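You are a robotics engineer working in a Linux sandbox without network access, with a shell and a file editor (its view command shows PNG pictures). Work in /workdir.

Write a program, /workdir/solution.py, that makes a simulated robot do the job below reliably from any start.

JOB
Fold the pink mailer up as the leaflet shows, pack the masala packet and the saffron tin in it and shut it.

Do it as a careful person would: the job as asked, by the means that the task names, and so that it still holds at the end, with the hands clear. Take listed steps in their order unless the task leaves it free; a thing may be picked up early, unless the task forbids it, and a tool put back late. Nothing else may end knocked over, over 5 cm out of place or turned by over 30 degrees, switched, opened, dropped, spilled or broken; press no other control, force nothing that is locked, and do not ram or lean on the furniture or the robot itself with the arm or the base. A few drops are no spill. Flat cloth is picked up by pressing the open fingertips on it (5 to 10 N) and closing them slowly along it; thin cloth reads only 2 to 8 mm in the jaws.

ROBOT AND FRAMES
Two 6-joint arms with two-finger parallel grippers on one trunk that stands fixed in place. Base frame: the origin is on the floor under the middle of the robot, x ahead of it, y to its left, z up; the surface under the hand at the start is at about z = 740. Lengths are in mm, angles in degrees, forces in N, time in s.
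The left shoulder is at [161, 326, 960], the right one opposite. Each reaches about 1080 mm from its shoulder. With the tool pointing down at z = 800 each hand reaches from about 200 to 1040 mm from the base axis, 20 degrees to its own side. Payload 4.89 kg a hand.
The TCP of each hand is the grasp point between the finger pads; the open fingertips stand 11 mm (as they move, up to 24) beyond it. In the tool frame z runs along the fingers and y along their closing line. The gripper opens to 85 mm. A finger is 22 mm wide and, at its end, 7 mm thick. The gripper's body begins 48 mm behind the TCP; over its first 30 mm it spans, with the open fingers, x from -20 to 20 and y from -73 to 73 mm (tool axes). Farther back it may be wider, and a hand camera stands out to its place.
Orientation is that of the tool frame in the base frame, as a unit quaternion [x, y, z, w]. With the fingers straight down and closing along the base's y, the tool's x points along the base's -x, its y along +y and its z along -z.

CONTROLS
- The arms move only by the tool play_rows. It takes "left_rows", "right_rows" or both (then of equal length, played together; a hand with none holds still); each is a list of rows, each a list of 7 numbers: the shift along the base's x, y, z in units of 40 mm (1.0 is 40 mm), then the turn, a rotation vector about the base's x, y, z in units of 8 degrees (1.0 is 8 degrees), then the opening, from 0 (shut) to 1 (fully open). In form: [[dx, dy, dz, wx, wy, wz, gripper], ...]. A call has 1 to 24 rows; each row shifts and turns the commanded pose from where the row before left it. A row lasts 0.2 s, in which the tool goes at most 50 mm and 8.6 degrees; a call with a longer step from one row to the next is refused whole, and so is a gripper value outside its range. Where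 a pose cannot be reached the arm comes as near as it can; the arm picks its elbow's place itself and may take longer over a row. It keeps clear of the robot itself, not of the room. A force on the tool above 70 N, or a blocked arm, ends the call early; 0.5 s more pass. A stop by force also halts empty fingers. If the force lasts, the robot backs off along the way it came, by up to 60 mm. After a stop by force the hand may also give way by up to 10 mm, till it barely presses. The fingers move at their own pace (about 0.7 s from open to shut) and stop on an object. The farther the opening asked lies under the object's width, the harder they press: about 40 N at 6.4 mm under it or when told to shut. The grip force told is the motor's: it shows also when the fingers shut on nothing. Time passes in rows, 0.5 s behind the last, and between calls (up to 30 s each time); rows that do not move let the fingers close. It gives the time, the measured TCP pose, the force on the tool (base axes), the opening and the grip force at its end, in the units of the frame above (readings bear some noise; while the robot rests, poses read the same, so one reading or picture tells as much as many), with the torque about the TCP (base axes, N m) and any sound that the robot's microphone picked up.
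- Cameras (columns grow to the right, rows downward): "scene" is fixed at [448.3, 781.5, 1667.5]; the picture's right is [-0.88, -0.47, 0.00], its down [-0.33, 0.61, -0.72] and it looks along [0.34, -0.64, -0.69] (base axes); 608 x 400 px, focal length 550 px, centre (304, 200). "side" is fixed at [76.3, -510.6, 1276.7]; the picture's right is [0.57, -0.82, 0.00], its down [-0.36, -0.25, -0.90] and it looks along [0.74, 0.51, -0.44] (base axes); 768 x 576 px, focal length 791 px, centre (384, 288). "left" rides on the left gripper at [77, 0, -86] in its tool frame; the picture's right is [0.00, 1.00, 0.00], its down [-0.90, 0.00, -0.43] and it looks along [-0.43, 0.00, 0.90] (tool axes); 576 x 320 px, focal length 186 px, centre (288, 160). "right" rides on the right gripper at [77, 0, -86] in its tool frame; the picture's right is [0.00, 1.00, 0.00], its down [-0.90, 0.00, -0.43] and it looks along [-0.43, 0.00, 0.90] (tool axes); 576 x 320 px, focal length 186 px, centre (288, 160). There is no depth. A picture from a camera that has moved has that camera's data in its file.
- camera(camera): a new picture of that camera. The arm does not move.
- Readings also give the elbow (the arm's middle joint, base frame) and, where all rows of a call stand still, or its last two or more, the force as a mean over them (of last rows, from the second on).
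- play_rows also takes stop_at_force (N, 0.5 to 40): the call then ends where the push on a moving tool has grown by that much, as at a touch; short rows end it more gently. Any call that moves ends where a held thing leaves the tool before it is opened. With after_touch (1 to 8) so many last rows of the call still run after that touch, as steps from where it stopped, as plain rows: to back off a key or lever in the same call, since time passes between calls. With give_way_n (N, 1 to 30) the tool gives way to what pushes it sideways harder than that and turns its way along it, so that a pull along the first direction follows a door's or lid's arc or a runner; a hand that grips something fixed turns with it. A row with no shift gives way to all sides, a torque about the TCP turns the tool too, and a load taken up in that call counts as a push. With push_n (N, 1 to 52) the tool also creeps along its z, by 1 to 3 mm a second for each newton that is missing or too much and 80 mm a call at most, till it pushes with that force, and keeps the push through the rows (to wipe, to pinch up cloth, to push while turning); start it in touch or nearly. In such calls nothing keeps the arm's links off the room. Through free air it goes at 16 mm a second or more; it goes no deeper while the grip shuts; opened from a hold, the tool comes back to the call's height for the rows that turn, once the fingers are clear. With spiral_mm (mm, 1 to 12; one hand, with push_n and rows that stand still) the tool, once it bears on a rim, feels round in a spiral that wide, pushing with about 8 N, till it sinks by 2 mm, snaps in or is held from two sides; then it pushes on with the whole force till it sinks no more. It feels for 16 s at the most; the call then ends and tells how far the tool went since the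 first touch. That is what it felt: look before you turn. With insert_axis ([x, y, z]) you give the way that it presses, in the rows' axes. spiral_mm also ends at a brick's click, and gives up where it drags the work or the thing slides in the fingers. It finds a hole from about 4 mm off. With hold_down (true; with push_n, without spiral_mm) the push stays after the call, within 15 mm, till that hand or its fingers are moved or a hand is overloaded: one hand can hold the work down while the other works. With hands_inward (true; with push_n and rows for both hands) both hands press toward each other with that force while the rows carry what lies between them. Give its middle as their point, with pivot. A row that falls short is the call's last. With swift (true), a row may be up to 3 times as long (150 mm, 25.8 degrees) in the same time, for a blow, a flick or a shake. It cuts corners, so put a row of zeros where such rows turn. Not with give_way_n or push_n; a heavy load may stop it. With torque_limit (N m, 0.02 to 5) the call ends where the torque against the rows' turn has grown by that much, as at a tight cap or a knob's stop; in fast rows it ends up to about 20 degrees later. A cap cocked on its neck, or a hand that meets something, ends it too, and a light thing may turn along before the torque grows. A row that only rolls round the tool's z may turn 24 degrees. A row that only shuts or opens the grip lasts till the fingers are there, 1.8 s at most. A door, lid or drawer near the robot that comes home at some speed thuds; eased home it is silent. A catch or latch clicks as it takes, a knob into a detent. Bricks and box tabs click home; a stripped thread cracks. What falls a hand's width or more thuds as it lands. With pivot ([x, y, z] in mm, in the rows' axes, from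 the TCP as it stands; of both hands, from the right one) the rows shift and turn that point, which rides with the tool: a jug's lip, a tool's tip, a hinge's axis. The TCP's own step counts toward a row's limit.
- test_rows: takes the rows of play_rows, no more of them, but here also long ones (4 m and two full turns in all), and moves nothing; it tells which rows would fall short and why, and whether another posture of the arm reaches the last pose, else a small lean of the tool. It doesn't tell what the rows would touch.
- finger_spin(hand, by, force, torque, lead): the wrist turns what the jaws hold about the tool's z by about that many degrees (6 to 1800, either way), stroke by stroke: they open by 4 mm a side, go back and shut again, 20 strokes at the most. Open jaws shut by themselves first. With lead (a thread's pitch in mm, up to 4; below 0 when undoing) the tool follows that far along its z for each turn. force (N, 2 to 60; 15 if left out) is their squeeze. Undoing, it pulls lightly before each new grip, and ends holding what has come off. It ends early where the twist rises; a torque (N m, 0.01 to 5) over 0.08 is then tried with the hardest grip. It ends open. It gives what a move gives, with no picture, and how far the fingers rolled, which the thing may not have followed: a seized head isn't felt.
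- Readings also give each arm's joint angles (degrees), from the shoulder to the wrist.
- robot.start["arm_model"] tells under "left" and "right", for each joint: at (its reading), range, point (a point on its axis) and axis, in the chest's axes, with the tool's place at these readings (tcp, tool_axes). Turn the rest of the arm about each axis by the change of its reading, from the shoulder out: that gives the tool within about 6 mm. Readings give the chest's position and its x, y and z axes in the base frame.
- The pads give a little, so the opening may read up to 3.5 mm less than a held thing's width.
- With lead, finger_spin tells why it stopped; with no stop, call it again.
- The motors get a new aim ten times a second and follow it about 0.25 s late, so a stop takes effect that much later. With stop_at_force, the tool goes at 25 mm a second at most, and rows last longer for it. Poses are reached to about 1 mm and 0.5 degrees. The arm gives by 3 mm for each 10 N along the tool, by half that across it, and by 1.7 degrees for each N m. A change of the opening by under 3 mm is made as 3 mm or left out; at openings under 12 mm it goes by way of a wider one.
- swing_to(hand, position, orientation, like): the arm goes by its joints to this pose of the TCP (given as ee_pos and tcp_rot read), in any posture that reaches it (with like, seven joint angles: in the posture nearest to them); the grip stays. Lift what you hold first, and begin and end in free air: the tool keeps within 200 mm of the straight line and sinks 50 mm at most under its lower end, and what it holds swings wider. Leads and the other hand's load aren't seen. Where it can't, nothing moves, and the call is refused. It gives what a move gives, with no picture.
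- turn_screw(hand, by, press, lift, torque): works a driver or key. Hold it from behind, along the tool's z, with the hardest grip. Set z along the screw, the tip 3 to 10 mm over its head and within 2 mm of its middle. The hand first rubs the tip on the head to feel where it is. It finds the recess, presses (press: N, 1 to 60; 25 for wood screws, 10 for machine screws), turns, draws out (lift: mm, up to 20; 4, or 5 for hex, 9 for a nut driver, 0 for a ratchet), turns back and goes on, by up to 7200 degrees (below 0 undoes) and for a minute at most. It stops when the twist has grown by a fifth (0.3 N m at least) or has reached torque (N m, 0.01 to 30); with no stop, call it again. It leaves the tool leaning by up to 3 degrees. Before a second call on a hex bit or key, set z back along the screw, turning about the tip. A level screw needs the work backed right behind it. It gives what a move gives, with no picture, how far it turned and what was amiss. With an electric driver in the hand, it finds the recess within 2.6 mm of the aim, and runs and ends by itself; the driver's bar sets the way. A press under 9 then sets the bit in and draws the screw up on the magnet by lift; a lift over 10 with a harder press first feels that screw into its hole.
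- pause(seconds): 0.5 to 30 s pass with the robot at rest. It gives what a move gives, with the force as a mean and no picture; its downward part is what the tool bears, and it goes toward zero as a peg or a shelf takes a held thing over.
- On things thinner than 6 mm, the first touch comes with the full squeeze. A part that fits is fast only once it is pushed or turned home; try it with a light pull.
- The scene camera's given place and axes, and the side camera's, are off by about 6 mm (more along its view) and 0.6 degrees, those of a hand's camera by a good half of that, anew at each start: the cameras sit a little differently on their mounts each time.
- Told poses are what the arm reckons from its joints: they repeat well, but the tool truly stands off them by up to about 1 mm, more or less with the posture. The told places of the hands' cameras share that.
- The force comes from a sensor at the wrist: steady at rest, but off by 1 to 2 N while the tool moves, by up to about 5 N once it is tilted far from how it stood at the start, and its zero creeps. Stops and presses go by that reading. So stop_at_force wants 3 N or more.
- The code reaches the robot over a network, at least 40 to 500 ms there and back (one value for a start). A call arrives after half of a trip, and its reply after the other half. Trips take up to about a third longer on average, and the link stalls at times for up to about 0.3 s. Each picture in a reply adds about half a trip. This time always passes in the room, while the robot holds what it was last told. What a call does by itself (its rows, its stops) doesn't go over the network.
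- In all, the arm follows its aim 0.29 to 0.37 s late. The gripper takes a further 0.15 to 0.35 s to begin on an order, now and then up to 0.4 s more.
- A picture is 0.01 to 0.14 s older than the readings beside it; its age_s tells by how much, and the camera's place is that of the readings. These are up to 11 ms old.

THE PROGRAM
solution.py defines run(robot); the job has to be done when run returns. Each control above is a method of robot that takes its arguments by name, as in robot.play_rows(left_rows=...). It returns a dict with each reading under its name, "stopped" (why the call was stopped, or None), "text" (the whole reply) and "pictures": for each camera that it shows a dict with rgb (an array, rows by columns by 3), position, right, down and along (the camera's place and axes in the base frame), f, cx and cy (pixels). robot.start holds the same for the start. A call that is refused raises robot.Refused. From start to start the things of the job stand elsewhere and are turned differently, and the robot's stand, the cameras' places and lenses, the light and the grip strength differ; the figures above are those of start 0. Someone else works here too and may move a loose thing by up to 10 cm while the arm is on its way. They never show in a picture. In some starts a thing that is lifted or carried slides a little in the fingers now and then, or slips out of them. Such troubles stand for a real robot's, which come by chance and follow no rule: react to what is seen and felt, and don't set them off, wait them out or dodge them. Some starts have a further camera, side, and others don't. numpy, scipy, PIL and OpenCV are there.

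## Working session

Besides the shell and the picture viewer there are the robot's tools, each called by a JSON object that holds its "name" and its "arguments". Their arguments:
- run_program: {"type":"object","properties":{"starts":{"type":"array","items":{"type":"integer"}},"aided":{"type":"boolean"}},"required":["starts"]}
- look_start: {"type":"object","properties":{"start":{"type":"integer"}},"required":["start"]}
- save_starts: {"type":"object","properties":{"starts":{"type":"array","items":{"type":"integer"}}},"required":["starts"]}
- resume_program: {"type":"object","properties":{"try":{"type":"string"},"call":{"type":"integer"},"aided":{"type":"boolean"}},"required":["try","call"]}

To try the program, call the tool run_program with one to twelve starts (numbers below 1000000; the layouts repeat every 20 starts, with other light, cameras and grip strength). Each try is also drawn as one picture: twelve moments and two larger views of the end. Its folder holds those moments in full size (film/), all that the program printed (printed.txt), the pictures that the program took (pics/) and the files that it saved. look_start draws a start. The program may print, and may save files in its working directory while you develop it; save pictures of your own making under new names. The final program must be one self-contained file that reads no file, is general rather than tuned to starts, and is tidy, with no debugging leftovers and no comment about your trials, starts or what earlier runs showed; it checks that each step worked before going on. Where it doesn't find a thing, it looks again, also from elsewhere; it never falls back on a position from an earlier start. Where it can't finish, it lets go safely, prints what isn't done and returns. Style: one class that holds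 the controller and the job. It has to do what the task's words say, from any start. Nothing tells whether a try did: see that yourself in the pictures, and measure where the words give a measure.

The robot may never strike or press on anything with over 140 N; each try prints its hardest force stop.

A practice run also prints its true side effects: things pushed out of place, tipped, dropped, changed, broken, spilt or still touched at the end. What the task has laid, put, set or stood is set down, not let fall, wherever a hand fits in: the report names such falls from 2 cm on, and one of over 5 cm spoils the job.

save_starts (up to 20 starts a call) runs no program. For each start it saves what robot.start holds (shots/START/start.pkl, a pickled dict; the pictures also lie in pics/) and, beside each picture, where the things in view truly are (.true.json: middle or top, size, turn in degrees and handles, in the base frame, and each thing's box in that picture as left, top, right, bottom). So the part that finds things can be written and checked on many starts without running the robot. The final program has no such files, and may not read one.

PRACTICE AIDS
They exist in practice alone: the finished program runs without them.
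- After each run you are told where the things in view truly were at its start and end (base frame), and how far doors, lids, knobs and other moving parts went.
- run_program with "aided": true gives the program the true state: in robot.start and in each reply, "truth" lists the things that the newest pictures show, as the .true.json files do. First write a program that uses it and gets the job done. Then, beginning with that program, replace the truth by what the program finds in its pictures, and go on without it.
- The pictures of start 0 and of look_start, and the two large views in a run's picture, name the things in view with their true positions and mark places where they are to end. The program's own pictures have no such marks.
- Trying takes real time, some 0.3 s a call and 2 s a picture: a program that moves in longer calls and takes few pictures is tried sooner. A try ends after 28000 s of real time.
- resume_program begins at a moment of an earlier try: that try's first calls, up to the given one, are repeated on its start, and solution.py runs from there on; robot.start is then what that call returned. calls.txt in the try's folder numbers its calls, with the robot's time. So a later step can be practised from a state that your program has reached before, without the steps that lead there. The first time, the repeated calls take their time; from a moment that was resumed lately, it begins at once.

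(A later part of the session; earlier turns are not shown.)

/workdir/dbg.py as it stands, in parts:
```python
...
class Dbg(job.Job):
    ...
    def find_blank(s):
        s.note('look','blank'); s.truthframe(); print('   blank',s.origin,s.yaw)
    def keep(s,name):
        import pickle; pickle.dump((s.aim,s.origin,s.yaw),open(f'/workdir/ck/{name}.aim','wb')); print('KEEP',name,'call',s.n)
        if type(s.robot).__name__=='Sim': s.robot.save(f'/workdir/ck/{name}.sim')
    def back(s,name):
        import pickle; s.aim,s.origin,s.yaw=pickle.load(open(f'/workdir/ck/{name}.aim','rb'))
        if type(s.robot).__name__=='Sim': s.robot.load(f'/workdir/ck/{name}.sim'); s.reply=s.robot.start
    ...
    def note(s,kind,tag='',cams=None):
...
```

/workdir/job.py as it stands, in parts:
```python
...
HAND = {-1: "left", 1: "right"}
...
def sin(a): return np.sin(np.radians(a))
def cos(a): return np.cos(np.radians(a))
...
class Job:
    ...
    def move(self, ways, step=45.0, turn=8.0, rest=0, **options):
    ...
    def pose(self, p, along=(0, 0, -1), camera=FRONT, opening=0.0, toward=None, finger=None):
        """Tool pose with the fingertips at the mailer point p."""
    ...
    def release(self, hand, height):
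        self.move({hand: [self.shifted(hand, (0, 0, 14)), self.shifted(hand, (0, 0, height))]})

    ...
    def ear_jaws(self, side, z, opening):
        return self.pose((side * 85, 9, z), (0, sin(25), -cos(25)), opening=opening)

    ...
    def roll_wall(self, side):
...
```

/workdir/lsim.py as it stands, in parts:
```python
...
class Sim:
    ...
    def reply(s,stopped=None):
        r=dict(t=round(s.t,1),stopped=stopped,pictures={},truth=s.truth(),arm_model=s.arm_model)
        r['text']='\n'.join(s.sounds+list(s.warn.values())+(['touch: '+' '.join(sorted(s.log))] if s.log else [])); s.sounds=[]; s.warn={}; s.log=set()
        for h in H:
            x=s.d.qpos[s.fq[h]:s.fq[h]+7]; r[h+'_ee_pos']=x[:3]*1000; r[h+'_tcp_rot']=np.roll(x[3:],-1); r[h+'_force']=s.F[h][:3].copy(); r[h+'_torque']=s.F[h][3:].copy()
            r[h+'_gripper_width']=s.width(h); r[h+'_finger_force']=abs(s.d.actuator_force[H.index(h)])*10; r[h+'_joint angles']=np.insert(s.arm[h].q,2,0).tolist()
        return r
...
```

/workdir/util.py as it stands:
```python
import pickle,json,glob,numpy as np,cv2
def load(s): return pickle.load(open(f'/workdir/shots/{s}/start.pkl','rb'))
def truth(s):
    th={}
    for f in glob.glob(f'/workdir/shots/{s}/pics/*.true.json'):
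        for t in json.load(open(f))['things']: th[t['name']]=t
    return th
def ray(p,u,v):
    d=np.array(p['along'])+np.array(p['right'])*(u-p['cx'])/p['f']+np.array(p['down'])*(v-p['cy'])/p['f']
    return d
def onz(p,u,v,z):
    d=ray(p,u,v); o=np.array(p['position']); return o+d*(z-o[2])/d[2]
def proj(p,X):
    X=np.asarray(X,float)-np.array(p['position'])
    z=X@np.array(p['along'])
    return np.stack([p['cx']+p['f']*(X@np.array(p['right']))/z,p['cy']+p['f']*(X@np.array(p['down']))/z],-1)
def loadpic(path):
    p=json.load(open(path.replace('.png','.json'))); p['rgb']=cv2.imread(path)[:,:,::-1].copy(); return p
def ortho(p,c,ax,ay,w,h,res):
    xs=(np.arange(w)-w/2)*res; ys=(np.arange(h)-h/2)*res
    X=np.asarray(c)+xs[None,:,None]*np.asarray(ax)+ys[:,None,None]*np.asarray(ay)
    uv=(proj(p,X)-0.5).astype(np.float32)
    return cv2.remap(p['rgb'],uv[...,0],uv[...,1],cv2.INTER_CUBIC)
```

```bash
cd /workdir && head -12 runs/015_start4/printed.txt | cut -c1-220; grep -il click runs/015_start4/* 2>/dev/null; sed -n 108,118p runs/015_start4/calls.txt; ls runs/015_start4/pics | tail -8; python3 sheet.py 015 scene,left,right 3 700 0 790 170 142 160
```

```text
 #82 [blank] d(1.0,6.0,1.0) 4.0deg tilt 0 BW=58 FW=59 RBE=79 RFE=85 ROW=45 LBE=80 LFE=83 LOW=44  L(-182,-80,172.7) F(1.4,-3.3,0.3) w0.0 R(20,16,4.0) F(2.8,-3.2,23.3) w0.0 
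   blank [649.  -2. 740.] -86.0
 #85 [on ears] d(0.0,0.0,1.0) 0.0deg tilt 0 LOW=44 LBE=81 LFE=84 BW=68 FW=70 RBE=79 RFE=85 ROW=45  L(-89,2,61.1) F(0.8,0.0,6.9) w87.6 R(20,9,4.0) F(2.2,-3.1,22.8) w0.0 
 #88 [gather] d(0.0,0.0,2.0) 0.0deg tilt 0 LBE=80 LFE=83 LOW=44 RFE=85 RBE=79 ROW=45  L(-89,2,55.4) F(-0.0,-0.5,5.9) w67.6 R(84,9,104.9) F(-0.7,-0.4,-0.2) w32.0 
 #90 [gather] d(0.0,0.0,2.0) 0.0deg tilt 0 LBE=80 LFE=84 LOW=40 RFE=85 RBE=81 ROW=41  L(-90,3,51.2) F(0.7,0.4,9.5) w48.1 R(84,9,104.9) F(-0.5,-0.8,-0.3) w32.0 
 #92 [gather] d(0.0,0.0,1.0) 0.0deg tilt 0 LBE=80 LFE=84 LOW=32 RBE=82 RFE=85 ROW=41  L(-89,3,45.4) F(-0.3,-0.6,9.7) w26.8 R(84,9,104.9) F(-0.4,-0.7,-0.2) w32.0 
 #95 [eased] d(0.0,0.0,2.0) 0.0deg tilt 0 LBE=80 LFE=84 LOW=32 RFE=85 RBE=79 ROW=41  L(-89,2,47.5) F(-0.2,-0.1,6.8) w37.2 R(84,9,104.9) F(-0.7,-0.8,-0.2) w32.0 
KEEP gather call 95
 #98 [ears pinched] d(0.0,0.0,2.0) 0.0deg tilt 0 RFE=90 RBE=90 ROW=38 LBE=80 LFE=84 LOW=32 FW=86  L(-89,2,47.3) F(-0.5,-0.1,6.7) w37.2 R(85,9,21.6) F(-0.1,-0.9,0.3) w2.9 
 #101 [let go] d(-0.4,1.2,2.0) 0.0deg tilt 0 RFE=90 RBE=90 ROW=38 FW=86 BW=84 LFE=83  L(-90,-49,154.0) F(0.1,-0.1,-0.2) w34.3 R(84,10,21.4) F(-0.9,-3.3,10.2) w2.9 
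 #102 [blank] d(-0.4,1.2,2.0) 0.0deg tilt 0 RFE=90 RBE=90 ROW=38 FW=86 BW=84 LFE=83  L(-90,-49,154.0) F(0.1,-0.1,-0.2) w34.3 R(84,10,21.4) F(-0.9,-3.3,10.2) w2.9 
   blank [700.   2. 740.] -86.0
108 191.5 s play_rows
109 191.7 s camera
110 193.3 s play_rows
111 193.4 s camera
112 195.0 s play_rows
113 195.2 s camera
114 197.2 s play_rows
115 197.4 s camera
116 199.6 s play_rows
117 199.7 s camera
118 201.2 s play_rows
149_scene.json
149_scene.png
151_scene.json
151_scene.png
152_right.json
152_right.png
153_left.json
153_left.png
/workdir/runs/015_start4 7
```

View /workdir/v/s.png

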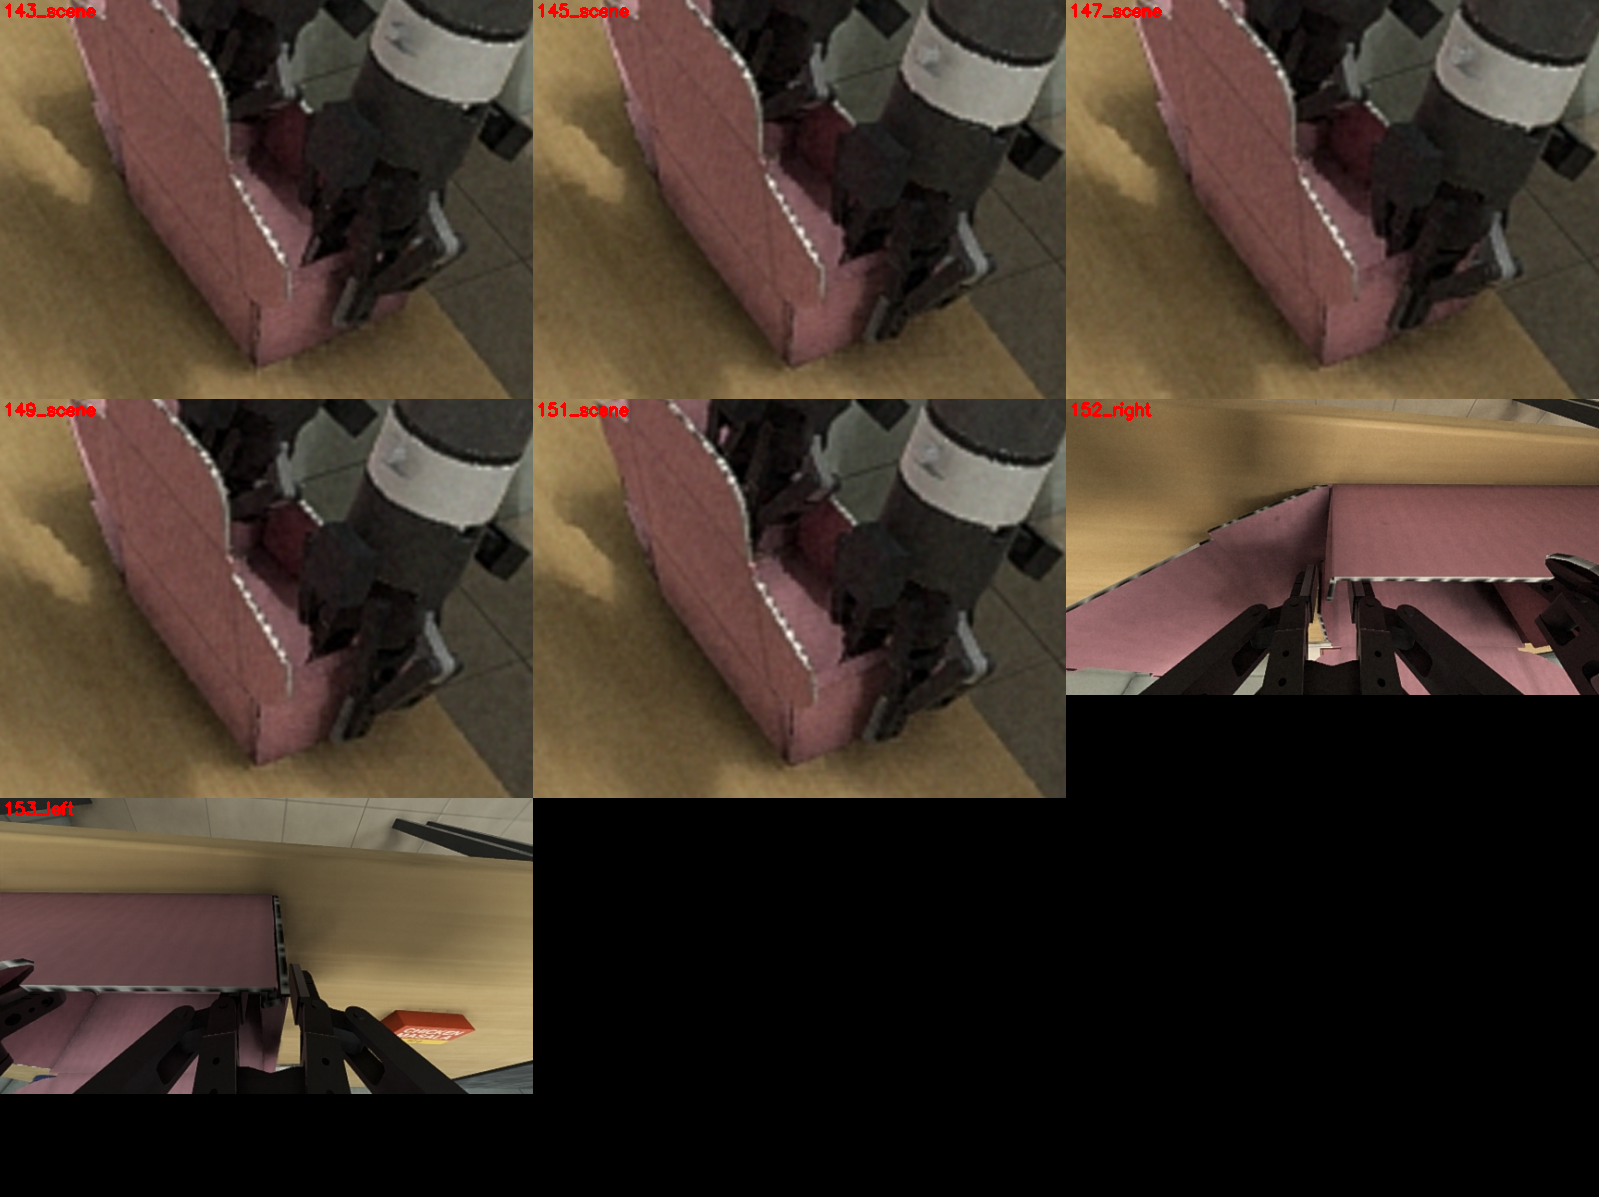

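```bash
cd /workdir && cat > solution.py <<'E'
import sys; sys.path.insert(0,'/workdir')
from dbg import *
def run(robot):
    d=Dbg(robot); d.back('roll1'); d.edge=620; d.cams=('scene',); d.n=113
    d.quiet=True
    pinch=lambda z,o,s=-1: d.pose((s*84.8,4,z),(0,sin(18),-cos(18)),opening=o)
    d.aim['left']=pinch(30,16)
    d.move({'left':pinch(30,0)},rest=3); print(d.reply.keys()); print(d.reply['text'][-700:]); d.note('look','pinch')
    d.move({'left':pinch(24,0)},rest=2); print(d.reply['text'][-200:]); d.note('look','drag down')
    d.move({'left':pinch(24,24)},rest=2); d.note('look','open')
    d.move({'left':pinch(30,24)}); d.move({'left':pinch(30,0)},rest=2); d.move({'left':pinch(25,0)},rest=1); d.note('look','hold')
    d.move({'right':d.ear_jaws(1,26,24)},rest=2); d.release('right',130); d.note('look','R off'); d.roll_wall(1)
    d.move({'right':pinch(24,0,1)},rest=2); d.note('look','drag down')
    d.move({'right':pinch(24,24,1)},rest=2); d.note('look','open'); d.keep('roll2')
    d.move({'left':pinch(25,24)},rest=2); d.release('left',120); d.release('right',120); d.note('look','free',('scene','left','right'))
    d.keep('box')
E
```

```text
(no output)
```

{"name": "resume_program", "arguments": {"try": "015_start4", "call": 113, "aided": true}}

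```text
start 4: the program ran to its end; ended at 235 s after 36 calls; force stops 0; side effects: none; picture: runs/016_start4/film.png
truly, at the start (base frame, mm): pink mailer middle [734.0, -31.0, 741.0], turned -73.0 degrees; masala packet middle [805.0, 284.0, 749.0], turned 86.0 degrees; pink mailer inside top [738.0, -30.0, 743.0], turned -73.0 degrees; saffron tin middle [905.0, -335.0, 749.0], turned -39.0 degrees; pink mailer left inner wall middle [679.0, 153.0, 741.0], turned to 0.0 degrees (shut 90.0, open 0.0); pink mailer left wall top middle [689.0, 119.0, 741.0], turned to 0.0 degrees (shut 90.0, open 0.0); pink mailer left outer wall middle [699.0, 85.0, 741.0], turned to -0.0 degrees (shut 90.0, open 0.0); pink mailer left back ear middle [784.0, 97.0, 741.0], turned to 0.0 degrees (shut 90.0, open 0.0); pink mailer left front ear middle [621.0, 48.0, 741.0], turned to -0.0 degrees (shut 90.0, open 0.0); pink mailer left lid wing middle [869.0, 115.0, 741.0], turned to 0.0 degrees (shut 90.0, open 0.0); pink mailer right inner wall middle [789.0, -215.0, 741.0], turned to 0.0 degrees (shut 90.0, open 0.0); pink mailer right front ear middle [684.0, -160.0, 741.0], turned to -0.0 degrees (shut 90.0, open 0.0); pink mailer right wall top middle [779.0, -181.0, 741.0], turned to 0.0 degrees (shut 90.0, open 0.0); pink mailer back wall middle [817.0, -6.0, 741.0], turned to -0.0 degrees (shut 90.0, open 0.0); pink mailer right outer wall middle [769.0, -147.0, 741.0], turned to -0.0 degrees (shut 90.0, open 0.0); pink mailer front wall middle [651.0, -56.0, 741.0], turned to 0.0 degrees (shut 90.0, open 0.0)
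truly, at the end (base frame, mm): pink mailer middle [704.0, 1.0, 741.0], turned -86.0 degrees; masala packet middle [805.0, 284.0, 749.0], turned 86.0 degrees; pink mailer inside top [708.0, 2.0, 743.0], turned -86.0 degrees; saffron tin middle [905.0, -335.0, 749.0], turned -39.0 degrees; pink mailer left lid wing middle [762.0, 107.0, 858.0], turned to -0.7 degrees (shut 90.0, open 0.0); pink mailer right lid wing middle [777.0, -94.0, 858.0], turned to 0.0 degrees (shut 90.0, open 0.0); pink mailer right wall top middle [710.0, -83.0, 808.0], turned to 69.6 degrees (shut 90.0, open 0.0); pink mailer left wall top middle [697.0, 86.0, 808.0], turned to 71.5 degrees (shut 90.0, open 0.0); pink mailer tuck flap middle [778.0, 7.0, 939.0], turned to 1.0 degrees (shut 90.0, open 0.0); pink mailer lid middle [770.0, 6.0, 858.0], turned to -0.7 degrees (shut 90.0, open 0.0); pink mailer right inner wall middle [710.0, -79.0, 777.0], turned to 108.9 degrees (shut 90.0, open 0.0); pink mailer left inner wall middle [698.0, 83.0, 777.0], turned to 107.5 degrees (shut 90.0, open 0.0); pink mailer right outer wall middle [710.0, -87.0, 774.0], turned to 89.8 degrees (shut 90.0, open 0.0); pink mailer left outer wall middle [697.0, 90.0, 774.0], turned to 89.8 degrees (shut 90.0, open 0.0); pink mailer right front ear middle [678.0, -86.0, 774.0], turned to 89.5 degrees (shut 90.0, open 0.0); pink mailer left front ear middle [665.0, 84.0, 774.0], turned to 89.5 degrees (shut 90.0, open 0.0)
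truly, parts that move: pink mailer left inner wall turns from 90 (shut) to 0 (open) degrees: 0 at the start, 0 to 110.2 on the way, 107.5 at the end; pink mailer left wall top turns from 90 (shut) to 0 (open) degrees: 0 at the start, 0 to 92.5 on the way, 71.5 at the end; pink mailer left outer wall turns from 90 (shut) to 0 (open) degrees: -0 at the start, -0 to 90.4 on the way, 89.8 at the end; pink mailer left back ear turns from 90 (shut) to 0 (open) degrees: 0 at the start, 0 to 90 on the way, 89.5 at the end; pink mailer left front ear turns from 90 (shut) to 0 (open) degrees: -0 at the start, -0 to 90 on the way, 89.5 at the end; pink mailer left lid wing turns from 90 (shut) to 0 (open) degrees: 0 at the start, -0.7 to 0.1 on the way, -0.7 at the end; pink mailer right inner wall turns from 90 (shut) to 0 (open) degrees: 0 at the start, 0 to 110.3 on the way, 108.9 at the end; pink mailer right front ear turns from 90 (shut) to 0 (open) degrees: -0 at the start, -0 to 90.4 on the way, 89.5 at the end
.0001], [-0.0006, 0.0001, 1.0]]
 #117 [drag down] d(-0.9,2.1,1.0) -1.0deg tilt 0 LWT=70 LIW=110 LOW=90 RFE=89 LFE=90 ROW=38 RBE=89 LBE=90 FW=87  L(-86,5,31.7) F(-3.2,-5.4,16.8) w9.6 R(84,9,20.7) F(-0.4,0.8,6.1) w2.9 
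 #119 [open] d(-0.9,2.1,2.0) -1.0deg tilt 0 LIW=109 LOW=90 LWT=70 LFE=90 RFE=89 ROW=38 RBE=89 LBE=90 FW=87  L(-85,5,24.3) F(0.1,-1.4,-0.2) w24.4 R(84,10,20.7) F(-0.8,0.4,7.7) w2.9 
 #123 [hold] d(0.1,2.0,1.0) -1.0deg tilt 0 LWT=70 LIW=110 LOW=90 RFE=90 LFE=90 ROW=38 RBE=90 LBE=90 FW=87  L(-85,5,29.7) F(-3.1,-6.9,8.9) w9.1 R(85,9,20.5) F(-0.2,1.3,5.6) w2.9 
 #126 [R off] d(0.2,3.0,1.0) 0.0deg tilt 0 LWT=70 LIW=110 LOW=90 LFE=90 LBE=90 FW=87 BW=85  L(-85,6,29.7) F(-0.8,-0.3,7.9) w9.1 R(84,9,156.6) F(-0.3,-0.2,-0.4) w23.9 
 #129 [side up] d(0.2,3.0,2.0) 0.0deg tilt 0 LWT=70 LIW=110 LOW=90 LFE=90 LBE=90 RIW=3 RWT=3 ROW=87 RFE=89 FW=86  L(-85,6,29.7) F(-0.7,-1.9,8.8) w9.1 R(119,-2,101.1) F(0.8,-1.0,0.0) w49.9 
 #131 [inner 90] d(0.3,4.0,1.0) 0.0deg tilt 0 LWT=70 LIW=110 LOW=90 RWT=80 RIW=10 LFE=90 LBE=90 ROW=90 RFE=90 RBE=90  L(-85,6,29.7) F(0.6,-0.3,6.4) w9.1 R(70,1,69.1) F(0.9,-0.4,1.8) w49.9 
 #133 [inner 130] d(0.3,4.0,1.0) 0.0deg tilt 0 LWT=70 RWT=94 LIW=110 LOW=90 RIW=41 ROW=90 LFE=90 RFE=90 LBE=90 RBE=90 FW=86  L(-85,6,29.7) F(-0.9,-1.3,8.7) w9.1 R(75,2,37.8) F(-0.5,0.3,2.1) w49.9 
 #135 [inner 150] d(1.3,3.9,1.0) 0.0deg tilt 0 LWT=70 RWT=94 LIW=110 RIW=58 LOW=90 ROW=90 RFE=90 LFE=90 LBE=90 RBE=90 FW=86  L(-84,6,29.7) F(-0.1,0.1,7.5) w9.1 R(78,4,30.8) F(-2.4,-2.0,-0.1) w34.3 
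 #137 [inner 170] d(2.3,3.9,2.0) 0.0deg tilt 0 LWT=70 RWT=88 LIW=110 RIW=77 LOW=90 ROW=89 RFE=89 LFE=90 LBE=90 RBE=89 FW=86  L(-83,6,29.6) F(4.4,-0.9,8.4) w9.1 R(83,3,30.5) F(-5.9,-0.1,0.4) w20.0 
 #139 [pinched] d(1.3,3.9,1.0) 0.0deg tilt 0 RWT=70 LWT=70 LIW=110 RIW=110 LOW=90 ROW=90 RFE=90 LFE=90 LBE=90 RBE=90  L(-84,6,29.7) F(0.4,-1.2,8.7) w9.6 R(86,5,31.9) F(2.6,-0.7,3.6) w9.6 
 #141 [drag down] d(1.3,3.9,1.0) 0.0deg tilt 0 RWT=70 LWT=70 LIW=110 RIW=110 LOW=90 ROW=90 RFE=90 LFE=90 LBE=90 RBE=90  L(-84,6,29.7) F(0.4,-0.2,8.4) w9.6 R(86,5,31.8) F(3.9,-3.7,15.5) w9.6 
 #143 [open] d(1.3,3.9,1.0) 0.0deg tilt 0 RIW=109 LWT=70 ROW=90 LIW=110 LOW=90 RWT=70 RFE=90 LFE=90 LBE=90 RBE=90 FW=86  L(-84,6,29.7) F(0.4,-1.3,8.8) w9.6 R(84,4,24.4) F(-0.4,-0.2,0.1) w24.4 
KEEP roll2 call 143
 #149 [free] d(1.3,3.9,1.0) 0.0deg tilt 0 RWT=70 LWT=72 RIW=109 LIW=108 ROW=90 LOW=90 RFE=90 LFE=90  L(-84,5,145.0) F(0.8,-1.3,-0.7) w23.9 R(84,4,144.4) F(0.1,-0.5,-1.0) w24.4 
KEEP box call 149
```

```bash
cd /workdir && head -22 runs/016_start4/printed.txt | cut -c1-600; python3 sheet.py 016 scene,left,right 3 700 0 820 170 168 190; ls runs/016_start4/pics | tail -6
```

```text
dict_keys(['stopped', 'text', 't', 'left_ee_pos', 'left_tcp_rot', 'left_force', 'left_mean force', 'left_torque', 'left_gripper_width', 'left_finger_force', 'left_joint angles', 'left_elbow', 'right_ee_pos', 'right_tcp_rot', 'right_force', 'right_mean force', 'right_torque', 'right_gripper_width', 'right_finger_force', 'right_joint angles', 'right_elbow', "left joints allow a turn about the tool's z of", 'chest position', 'chest axes', 'truth', 'pictures'])
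, 1.2, 4.74]
left_torque: [0.09, -0.14, -0.13]
left_gripper_width: 9.6
left_finger_force: 23.8
left_joint angles: [19.3, 40.3, 0.0, 96.8, 153.7, 97.0, 22.0]
left_elbow: [317.0, 322.9, 1283.9]
right_ee_pos: [704.9, -82.2, 782.7]
right_tcp_rot: [-0.033, 0.975, 0.007, 0.22]
right_force: [-0.1, 0.7, 6.5]
right_mean force: [-0.36, 1.28, 6.81]
right_torque: [0.01, -0.23, 0.01]
right_gripper_width: 2.9
right_finger_force: 33.2
right_joint angles: [19.2, 43.1, 0.0, 99.4, 167.1, 96.6, 13.9]
right_elbow: [331.8, -318.1, 1270.1]
left joints allow a turn about the tool's z of: [190.0, -150.0]
chest position: [-0.1, 0.4, 960.0]
chest axes: [[1.0, 0.0, 0.0003], [0.0, 1.0, -0.0001], [-0.0003, 0.0001, 1.0]]
 #115 [pinch] d(-0.9,2.1,1.0) -1.0deg tilt 0 LWT=70 LIW=110 LOW=90 RFE=89 LFE=90 ROW=38 RBE=89 LBE=90 FW=87  L(-86,5,31.7) F(-1.8,-3.3,4.9) w9.6 R(84,9,20.7) F(-0.7,-0.1,6.5) w2.9 
[331.8, -318.1, 1270.1]
left joints allow a turn about the tool's z of: [190.0, -150.0]
/workdir/runs/016_start4 7
179_scene.json
179_scene.png
180_left.json
180_left.png
181_right.json
181_right.png
```

View /workdir/v/s.png

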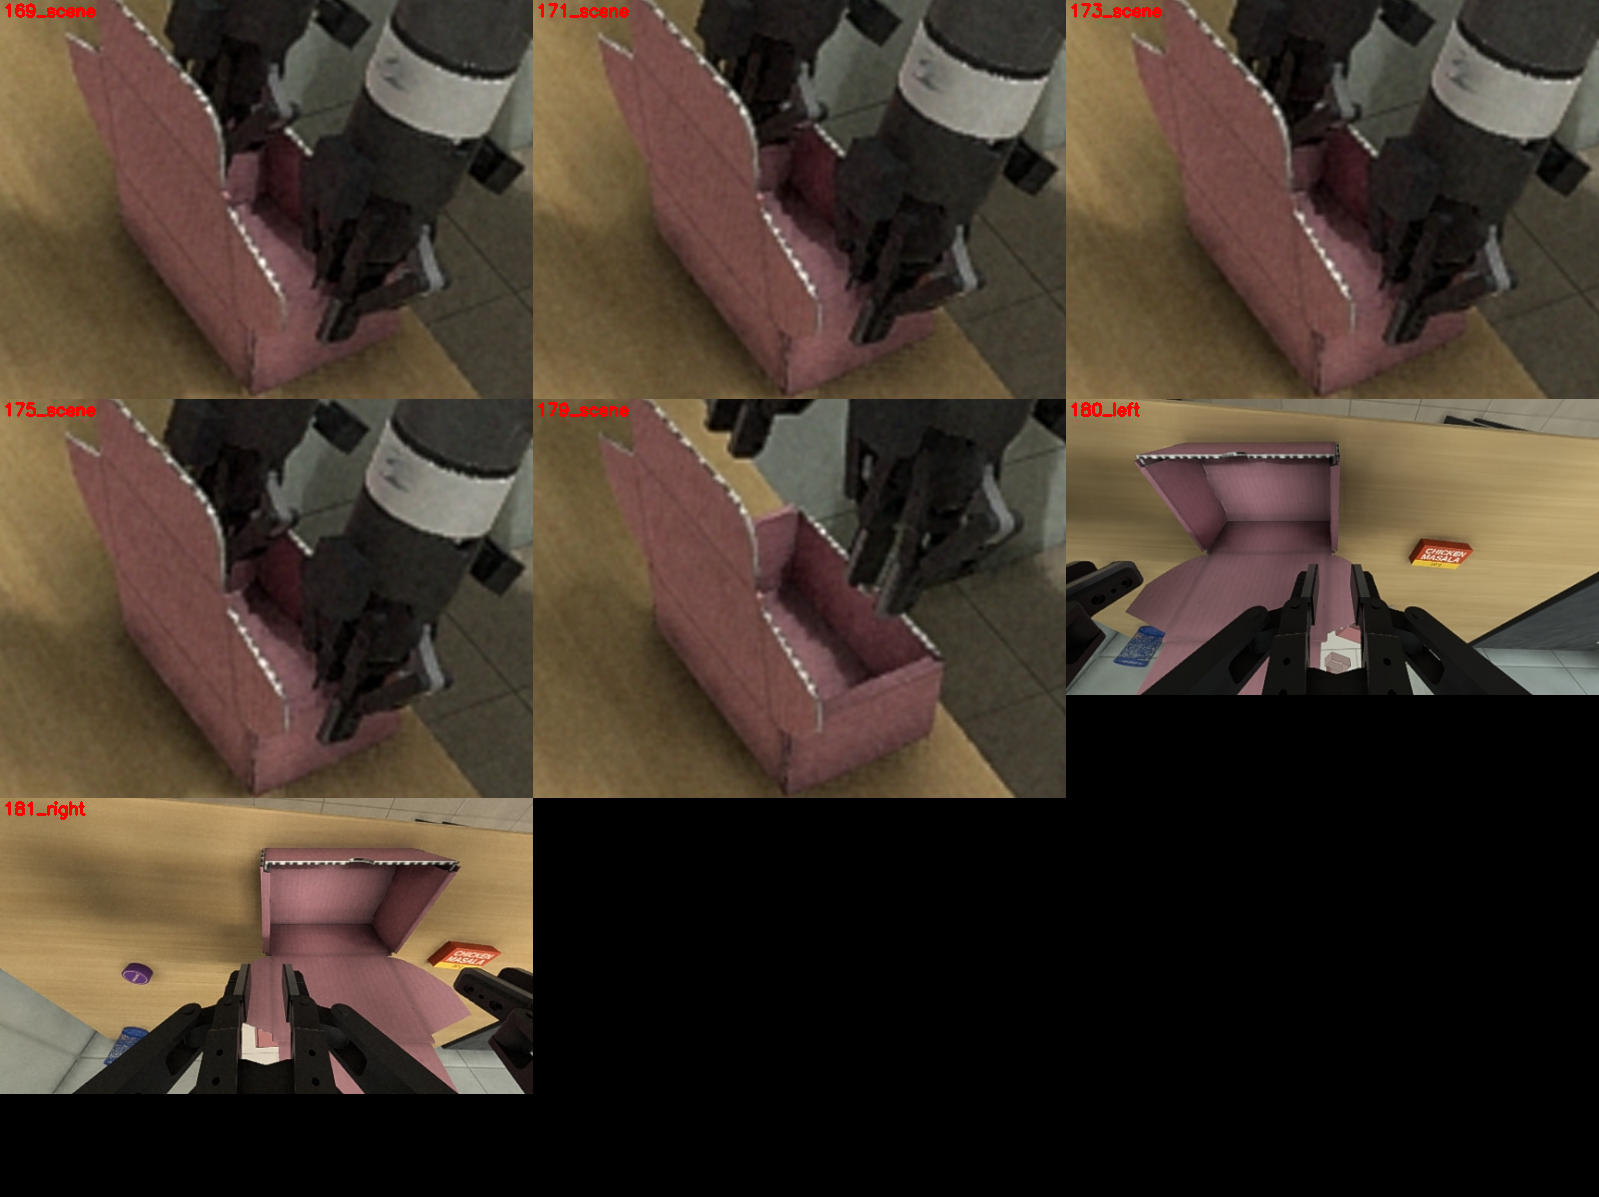

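```bash
cd /workdir
cat > solution.py <<'E'
import sys; sys.path.insert(0,'/workdir')
from dbg import *
def run(robot):
    d=Dbg(robot); d.back('box'); d.edge=620; d.cams=('scene',); d.n=149
    d.quiet=True; d.find_blank()
    top=lambda s,z: d.pose((s*84,-5,z),(0,sin(15),-cos(15)),toward=(0,0,-1))
    d.move({'left':top(-1,90),'right':top(1,140)})
    for z in (69,66,63,60,56,52):
        d.move({'left':top(-1,z)},step=10,rest=2); d.note('look',f'press {z}')
        if z==63: print(d.reply['text'][:300])
    d.move({'left':top(-1,90)}); d.note('look','off')
E
```

```text
(no output)
```

{"name": "resume_program", "arguments": {"try": "016_start4", "call": 149, "aided": true}}

```text
start 4: the program ran to its end; ended at 249 s after 16 calls; force stops 0; side effects: none; picture: runs/017_start4/film.png
truly, at the start (base frame, mm): pink mailer middle [734.0, -31.0, 741.0], turned -73.0 degrees; masala packet middle [805.0, 284.0, 749.0], turned 86.0 degrees; pink mailer inside top [738.0, -30.0, 743.0], turned -73.0 degrees; saffron tin middle [905.0, -335.0, 749.0], turned -39.0 degrees; pink mailer left inner wall middle [679.0, 153.0, 741.0], turned to 0.0 degrees (shut 90.0, open 0.0); pink mailer left wall top middle [689.0, 119.0, 741.0], turned to 0.0 degrees (shut 90.0, open 0.0); pink mailer left outer wall middle [699.0, 85.0, 741.0], turned to -0.0 degrees (shut 90.0, open 0.0); pink mailer left back ear middle [784.0, 97.0, 741.0], turned to 0.0 degrees (shut 90.0, open 0.0); pink mailer left front ear middle [621.0, 48.0, 741.0], turned to -0.0 degrees (shut 90.0, open 0.0); pink mailer left lid wing middle [869.0, 115.0, 741.0], turned to 0.0 degrees (shut 90.0, open 0.0); pink mailer right inner wall middle [789.0, -215.0, 741.0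], turned to 0.0 degrees (shut 90.0, open 0.0); pink mailer right front ear middle [684.0, -160.0, 741.0], turned to -0.0 degrees (shut 90.0, open 0.0); pink mailer right wall top middle [779.0, -181.0, 741.0], turned to 0.0 degrees (shut 90.0, open 0.0); pink mailer back wall middle [817.0, -6.0, 741.0], turned to -0.0 degrees (shut 90.0, open 0.0); pink mailer right outer wall middle [769.0, -147.0, 741.0], turned to -0.0 degrees (shut 90.0, open 0.0); pink mailer front wall middle [651.0, -56.0, 741.0], turned to 0.0 degrees (shut 90.0, open 0.0)
truly, at the end (base frame, mm): pink mailer middle [703.0, 3.0, 741.0], turned -86.0 degrees; masala packet middle [805.0, 284.0, 749.0], turned 86.0 degrees; pink mailer inside top [707.0, 3.0, 743.0], turned -86.0 degrees; saffron tin middle [905.0, -335.0, 749.0], turned -39.0 degrees; pink mailer left wall top middle [697.0, 88.0, 806.0], turned to 93.2 degrees (shut 90.0, open 0.0); pink mailer left lid wing middle [756.0, 108.0, 859.0], turned to -0.7 degrees (shut 90.0, open 0.0); pink mailer right lid wing middle [771.0, -93.0, 859.0], turned to 0.0 degrees (shut 90.0, open 0.0); pink mailer left inner wall middle [697.0, 84.0, 774.0], turned to 86.1 degrees (shut 90.0, open 0.0); pink mailer left outer wall middle [697.0, 91.0, 774.0], turned to 89.6 degrees (shut 90.0, open 0.0); pink mailer left front ear middle [665.0, 85.0, 774.0], turned to 89.5 degrees (shut 90.0, open 0.0); pink mailer right inner wall middle [711.0, -97.0, 806.0], turned to 63.9 degrees (shut 90.0, open 0.0); pink mailer lid middle [763.0, 7.0, 859.0], turned to -0.7 degrees (shut 90.0, open 0.0); pink mailer tuck flap middle [767.0, 8.0, 940.0], turned to 1.0 degrees (shut 90.0, open 0.0); pink mailer back wall middle [759.0, 7.0, 774.0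], turned to 87.4 degrees (shut 90.0, open 0.0); pink mailer front wall middle [648.0, -1.0, 774.0], turned to 87.6 degrees (shut 90.0, open 0.0); pink mailer right front ear middle [678.0, -86.0, 774.0], turned to 85.1 degrees (shut 90.0, open 0.0)
truly, parts that move: pink mailer left inner wall turns from 90 (shut) to 0 (open) degrees: 0 at the start, 0 to 110.2 on the way, 86.1 at the end; pink mailer left wall top turns from 90 (shut) to 0 (open) degrees: 0 at the start, 0 to 94.5 on the way, 93.2 at the end; pink mailer left outer wall turns from 90 (shut) to 0 (open) degrees: -0 at the start, -0 to 90.2 on the way, 89.6 at the end; pink mailer left back ear turns from 90 (shut) to 0 (open) degrees: 0 at the start, 0 to 89.8 on the way, 89.5 at the end; pink mailer left front ear turns from 90 (shut) to 0 (open) degrees: -0 at the start, -0 to 89.8 on the way, 89.5 at the end; pink mailer left lid wing turns from 90 (shut) to 0 (open) degrees: 0 at the start, -0.7 to 0 on the way, -0.7 at the end; pink mailer right inner wall turns from 90 (shut) to 0 (open) degrees: 0 at the start, 0 to 110.3 on the way, 63.9 at the end; pink mailer right front ear turns from 90 (shut) to 0 (open) degrees: -0 at the start, -0 to 90 on the way, 85.1 at the end
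 #150 [blank] d(1.3,3.9,1.0) 0.0deg tilt 0 RWT=70 LWT=72 RIW=109 LIW=108 ROW=90 LOW=90 RFE=90 LFE=90  L(-84,5,145.1) F(0.8,-1.2,-0.7) w23.9 R(84,3,144.2) F(-0.1,-0.6,-1.1) w24.4 
   blank [704.   1. 740.] -86.0
 #153 [press 69] d(0.0,0.0,1.0) 0.0deg tilt 0 LWT=72 LIW=108 LOW=90 LBE=90 LFE=90 RWT=70 BW=84 FW=86  L(-84,6,72.7) F(0.9,-1.0,-0.2) w0.0 R(83,6,142.9) F(-0.1,-0.3,-0.6) w0.0 
 #155 [press 66] d(-1.0,0.1,2.0) 0.0deg tilt 0 LWT=77 LIW=102 LOW=90 LBE=90 LFE=90 RWT=70 BW=84 FW=86  L(-84,6,71.1) F(1.2,-0.9,2.4) w0.0 R(84,6,142.9) F(-0.3,-0.6,-0.2) w0.0 
156 t=243.1 L(-84,6,70.3) F(0.6,-1.8,7.3) w0.0 R(83,5,143.0) F(-0.3,-0.7,-0.5) w0.0 | heard: click, click
 #157 [press 63] d(-1.0,0.1,1.0) 0.0deg tilt 0 LWT=81 LIW=99 LOW=90 LBE=90 LFE=90 RIW=64 BW=87 FW=87  L(-84,6,70.3) F(0.6,-1.8,7.3) w0.0 R(83,5,143.0) F(-0.3,-0.7,-0.5) w0.0 
t: 243.1
left_ee_pos: [698.1, 84.4, 833.7]
left_tcp_rot: [-0.035, 0.991, 0.004, 0.13]
left_force: [-1.8, -0.7, 7.3]
left_mean force: [-1.79, -0.52, 7.17]
left_torque: [0.07, -0.13, 0.05]
left_gripper_width: 0.0
left_finger_force: 28.6
left_joint angles: [19.0, 37.5, 0.0, 92.7, 144.1, 95.7, 22.4]
lef
 #159 [press 60] d(-1.0,0.1,2.0) 0.0deg tilt 0 LWT=81 LIW=98 LOW=90 LBE=90 LFE=90 RIW=64 BW=87 FW=88  L(-84,6,70.2) F(0.9,-2.0,14.0) w0.0 R(84,5,143.1) F(-0.2,-0.8,-0.6) w0.0 
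 #161 [press 56] d(-1.0,0.1,2.0) 0.0deg tilt 0 LWT=88 LIW=92 LOW=90 LBE=90 LFE=90 RIW=64 BW=87 FW=88  L(-83,6,69.6) F(1.1,-3.3,20.6) w0.0 R(84,5,143.3) F(-0.4,-0.6,-0.5) w0.0 
 #163 [press 52] d(-1.0,0.1,2.0) 0.0deg tilt 0 LWT=94 LIW=86 LOW=90 LBE=90 LFE=90 RIW=64 BW=87 FW=88  L(-83,6,68.9) F(0.9,-4.5,26.4) w0.0 R(84,5,143.4) F(-0.2,-0.5,-0.3) w0.0 
 #165 [off] d(-2.1,-0.9,1.0) 0.0deg tilt 0 LWT=93 LIW=86 LOW=90 LBE=90 LFE=90 RIW=64 RWT=50 BW=87  L(-84,6,93.1) F(0.6,-0.9,-1.0) w0.0 R(84,6,142.6) F(-0.1,-0.7,-0.6) w0.0
```

```bash
cd /workdir
cat > solution.py <<'E'
import sys; sys.path.insert(0,'/workdir')
from dbg import *
def run(robot):
    d=Dbg(robot); d.back('box'); d.edge=620; d.cams=('scene',); d.n=149
    d.quiet=True; d.find_blank()
    for s in (-1,1):
        h=HAND[s]
        at=lambda z,o,v=30: d.pose((s*84.8,v,z),(0,sin(33),-cos(33)),opening=o)
        d.move({h:[at(120,44,0),at(60,44,5),at(26,44)]},step=20); d.move({h:at(26,0)},rest=2); d.note('look','pinch')
        d.move({h:at(26,14)},rest=2)
        for z in (20,16,12,9,6,3):
            d.move({h:at(z,14)},step=10,rest=2); d.note('look',f'press {z}')
            if d.reply[h+'_force'][2]>22: break
        d.move({h:at(22,14)},rest=1); d.move({h:at(22,0)},rest=2); d.note('look','hold')
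    d.keep('box2')
E
```

```text
(no output)
```

{"name": "resume_program", "arguments": {"try": "016_start4", "call": 149, "aided": true}}

```text
start 4: the program ran to its end; ended at 270 s after 29 calls; force stops 0; side effects: gift mailer right inner is still touched; gift mailer left side is still touched; gift mailer left inner is still touched; picture: runs/018_start4/film.png
truly, at the start (base frame, mm): pink mailer middle [734.0, -31.0, 741.0], turned -73.0 degrees; masala packet middle [805.0, 284.0, 749.0], turned 86.0 degrees; pink mailer inside top [738.0, -30.0, 743.0], turned -73.0 degrees; saffron tin middle [905.0, -335.0, 749.0], turned -39.0 degrees; pink mailer left inner wall middle [679.0, 153.0, 741.0], turned to 0.0 degrees (shut 90.0, open 0.0); pink mailer left wall top middle [689.0, 119.0, 741.0], turned to 0.0 degrees (shut 90.0, open 0.0); pink mailer left outer wall middle [699.0, 85.0, 741.0], turned to -0.0 degrees (shut 90.0, open 0.0); pink mailer left back ear middle [784.0, 97.0, 741.0], turned to 0.0 degrees (shut 90.0, open 0.0); pink mailer left front ear middle [621.0, 48.0, 741.0], turned to -0.0 degrees (shut 90.0, open 0.0); pink mailer left lid wing middle [869.0, 115.0, 741.0], turned to 0.0 degrees (shut 90.0, open 0.0); pink mailer right inner wall middle [789.0, -215.0, 741.0], turned to 0.0 degrees (shut 90.0, open 0.0); pink mailer right front ear middle [684.0, -160.0, 741.0], turned to -0.0 degrees (shut 90.0, open 0.0); pink mailer right wall top middle [779.0, -181.0, 741.0], turned to 0.0 degrees (shut 90.0, open 0.0); pink mailer back wall middle [817.0, -6.0, 741.0], turned to -0.0 degrees (shut 90.0, open 0.0); pink mailer right outer wall middle [769.0, -147.0, 741.0], turned to -0.0 degrees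 (shut 90.0, open 0.0); pink mailer front wall middle [651.0, -56.0, 741.0], turned to 0.0 degrees (shut 90.0, open 0.0)
truly, at the end (base frame, mm): pink mailer middle [705.0, 3.0, 742.0], turned -85.0 degrees; masala packet middle [805.0, 284.0, 749.0], turned 86.0 degrees; pink mailer inside top [709.0, 3.0, 743.0], turned -85.0 degrees; saffron tin middle [905.0, -335.0, 749.0], turned -39.0 degrees; pink mailer left back ear middle [729.0, 90.0, 774.0], turned to 89.5 degrees (shut 90.0, open 0.0); pink mailer left inner wall middle [698.0, 84.0, 776.0], turned to 96.2 degrees (shut 90.0, open 0.0); pink mailer left outer wall middle [698.0, 91.0, 775.0], turned to 90.0 degrees (shut 90.0, open 0.0); pink mailer right inner wall middle [714.0, -98.0, 800.0], turned to 9.2 degrees (shut 90.0, open 0.0); pink mailer right back ear middle [744.0, -77.0, 773.0], turned to 94.9 degrees (shut 90.0, open 0.0); pink mailer left wall top middle [698.0, 87.0, 807.0], turned to 84.3 degrees (shut 90.0, open 0.0); pink mailer right outer wall middle [715.0, -110.0, 763.0], turned to 41.6 degrees (shut 90.0, open 0.0); pink mailer right wall top middle [717.0, -131.0, 786.0], turned to 107.9 degrees (shut 90.0, open 0.0); pink mailer left front ear middle [667.0, 85.0, 774.0], turned to 89.5 degrees (shut 90.0, open 0.0); pink mailer right front ear middle [681.0, -82.0, 773.0], turned to 95.0 degrees (shut 90.0, open 0.0); pink mailer right lid wing middle [773.0, -93.0, 859.0], turned to 0.0 degrees (shut 90.0, open 0.0); pink mailer left lid wing middle [756.0, 108.0, 859.0], turned to -0.7 degrees (shut 90.0, open 0.0)
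truly, parts that move: pink mailer left inner wall turns from 90 (shut) to 0 (open) degrees: 0 at the start, 0 to 107.8 on the way, 96.2 at the end; pink mailer left wall top turns from 90 (shut) to 0 (open) degrees: 0 at the start, 0 to 85.5 on the way, 84.3 at the end; pink mailer left outer wall turns from 90 (shut) to 0 (open) degrees: -0 at the start, -0 to 90.4 on the way, 90 at the end; pink mailer left back ear turns from 90 (shut) to 0 (open) degrees: 0 at the start, 0 to 90 on the way, 89.5 at the end; pink mailer left front ear turns from 90 (shut) to 0 (open) degrees: -0 at the start, -0 to 90 on the way, 89.5 at the end; pink mailer left lid wing turns from 90 (shut) to 0 (open) degrees: 0 at the start, -0.7 to 0 on the way, -0.7 at the end; pink mailer right inner wall turns from 90 (shut) to 0 (open) degrees: 0 at the start, -32.3 to 108.9 on the way, 9.2 at the end; pink mailer right front ear turns from 90 (shut) to 0 (open) degrees: -0 at the start, -0 to 106.5 on the way, 95 at the end
1.3,3.9,1.0) 0.0deg tilt 0 RWT=70 LWT=72 RIW=109 LIW=108 ROW=90 LOW=90 RFE=90 LFE=90  L(-84,5,145.1) F(0.8,-1.2,-0.7) w23.9 R(84,4,144.2) F(-0.1,-0.6,-1.1) w24.4 
   blank [704.   1. 740.] -86.0
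 #153 [pinch] d(0.0,0.0,2.0) 0.0deg tilt 0 LBE=90 LIW=108 LOW=90 LWT=72 LFE=90 BW=84 RWT=70 FW=86  L(-85,31,26.0) F(0.7,-2.2,-0.4) w9.1 R(83,-0,144.1) F(-0.2,-0.6,-0.6) w24.4 
 #156 [press 20] d(0.0,0.0,1.0) 0.0deg tilt 0 LBE=90 LIW=107 LOW=90 LWT=72 LFE=90 BW=84 RWT=70 FW=86  L(-85,31,21.0) F(0.6,-2.3,-0.1) w14.0 R(83,-0,144.1) F(-0.4,-0.6,-0.8) w24.4 
 #158 [press 16] d(0.0,0.0,1.0) 0.0deg tilt 0 LBE=90 LIW=107 LOW=90 LWT=72 LFE=90 BW=84 RWT=70 FW=86  L(-85,31,16.9) F(1.1,-2.4,-0.1) w14.0 R(83,-0,144.1) F(-0.0,-0.6,-0.8) w24.4 
 #160 [press 12] d(0.0,0.0,1.0) 0.0deg tilt 0 LBE=89 LIW=99 LOW=90 LWT=80 LFE=89 BW=84 RWT=70 FW=86  L(-85,31,14.0) F(1.0,-2.7,2.3) w14.0 R(83,-1,144.1) F(-0.2,-0.5,-0.8) w24.4 
161 t=249.0 L(-85,31,13.4) F(0.9,-3.3,7.5) w14.0 R(83,-1,144.2) F(0.3,-0.5,-0.8) w24.4 | heard: click, click
 #162 [press 9] d(0.0,0.0,1.0) 0.0deg tilt 0 LBE=90 LIW=99 LOW=90 LWT=80 LFE=90 BW=88 RIW=64 FW=88  L(-85,31,13.4) F(0.9,-3.3,7.5) w14.0 R(83,-1,144.2) F(0.3,-0.5,-0.8) w24.4 
 #164 [press 6] d(0.0,0.0,1.0) 0.0deg tilt 0 LBE=90 LIW=99 LOW=90 LWT=80 LFE=90 BW=88 RIW=64 FW=88  L(-85,31,13.0) F(1.1,-0.9,11.3) w14.0 R(83,-1,144.2) F(-0.5,-0.7,-1.1) w24.4 
 #166 [press 3] d(0.0,0.0,2.0) 0.0deg tilt 0 LBE=90 LIW=95 LOW=90 LWT=86 LFE=90 BW=88 RIW=64 FW=88  L(-84,30,12.4) F(1.6,-2.1,17.4) w14.0 R(83,-1,144.4) F(-0.3,-0.5,-0.8) w24.4 
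 #169 [hold] d(0.0,0.0,1.0) 0.0deg tilt 0 LBE=90 LIW=96 LOW=90 LWT=84 LFE=90 BW=88 RIW=64 FW=88  L(-85,31,22.2) F(0.7,-2.4,-0.8) w9.6 R(83,-0,144.1) F(-0.0,-0.5,-1.0) w24.4 
171 t=259.8 L(-87,31,22.4) F(-0.5,-1.5,-0.4) w9.6 R(87,28,35.0) F(1.3,-2.2,3.1) w47.6 STOP stopped in row 3 (right hand): the held thing left the tool; the commanded pose is now the
 #172 [pinch] d(-0.9,1.1,2.0) 1.0deg tilt 0 LBE=90 LIW=96 LOW=90 RIW=10 RBE=83 LWT=84 ROW=40 RWT=107 RFE=86 LFE=90  L(-87,31,22.4) F(-0.5,-1.5,-0.4) w9.6 R(87,28,35.0) F(1.3,-2.2,3.1) w47.6 
 #175 [press 20] d(-1.9,1.1,2.0) 1.0deg tilt 0 LBE=90 LIW=96 LOW=90 RIW=9 RBE=89 LWT=84 ROW=42 RWT=108 LFE=90 RFE=90  L(-87,31,22.3) F(-1.3,-0.4,-0.3) w9.6 R(85,29,35.3) F(7.1,-5.6,28.2) w47.3 
 #178 [hold] d(-1.9,1.1,2.0) 1.0deg tilt 0 LBE=90 LIW=96 LOW=90 RIW=9 RBE=95 LWT=84 ROW=42 RWT=108 LFE=90 RFE=95  L(-87,31,22.4) F(-2.1,-0.3,-0.1) w9.6 R(85,29,35.1) F(6.4,-4.9,24.2) w47.3 
KEEP box2 call 178
```

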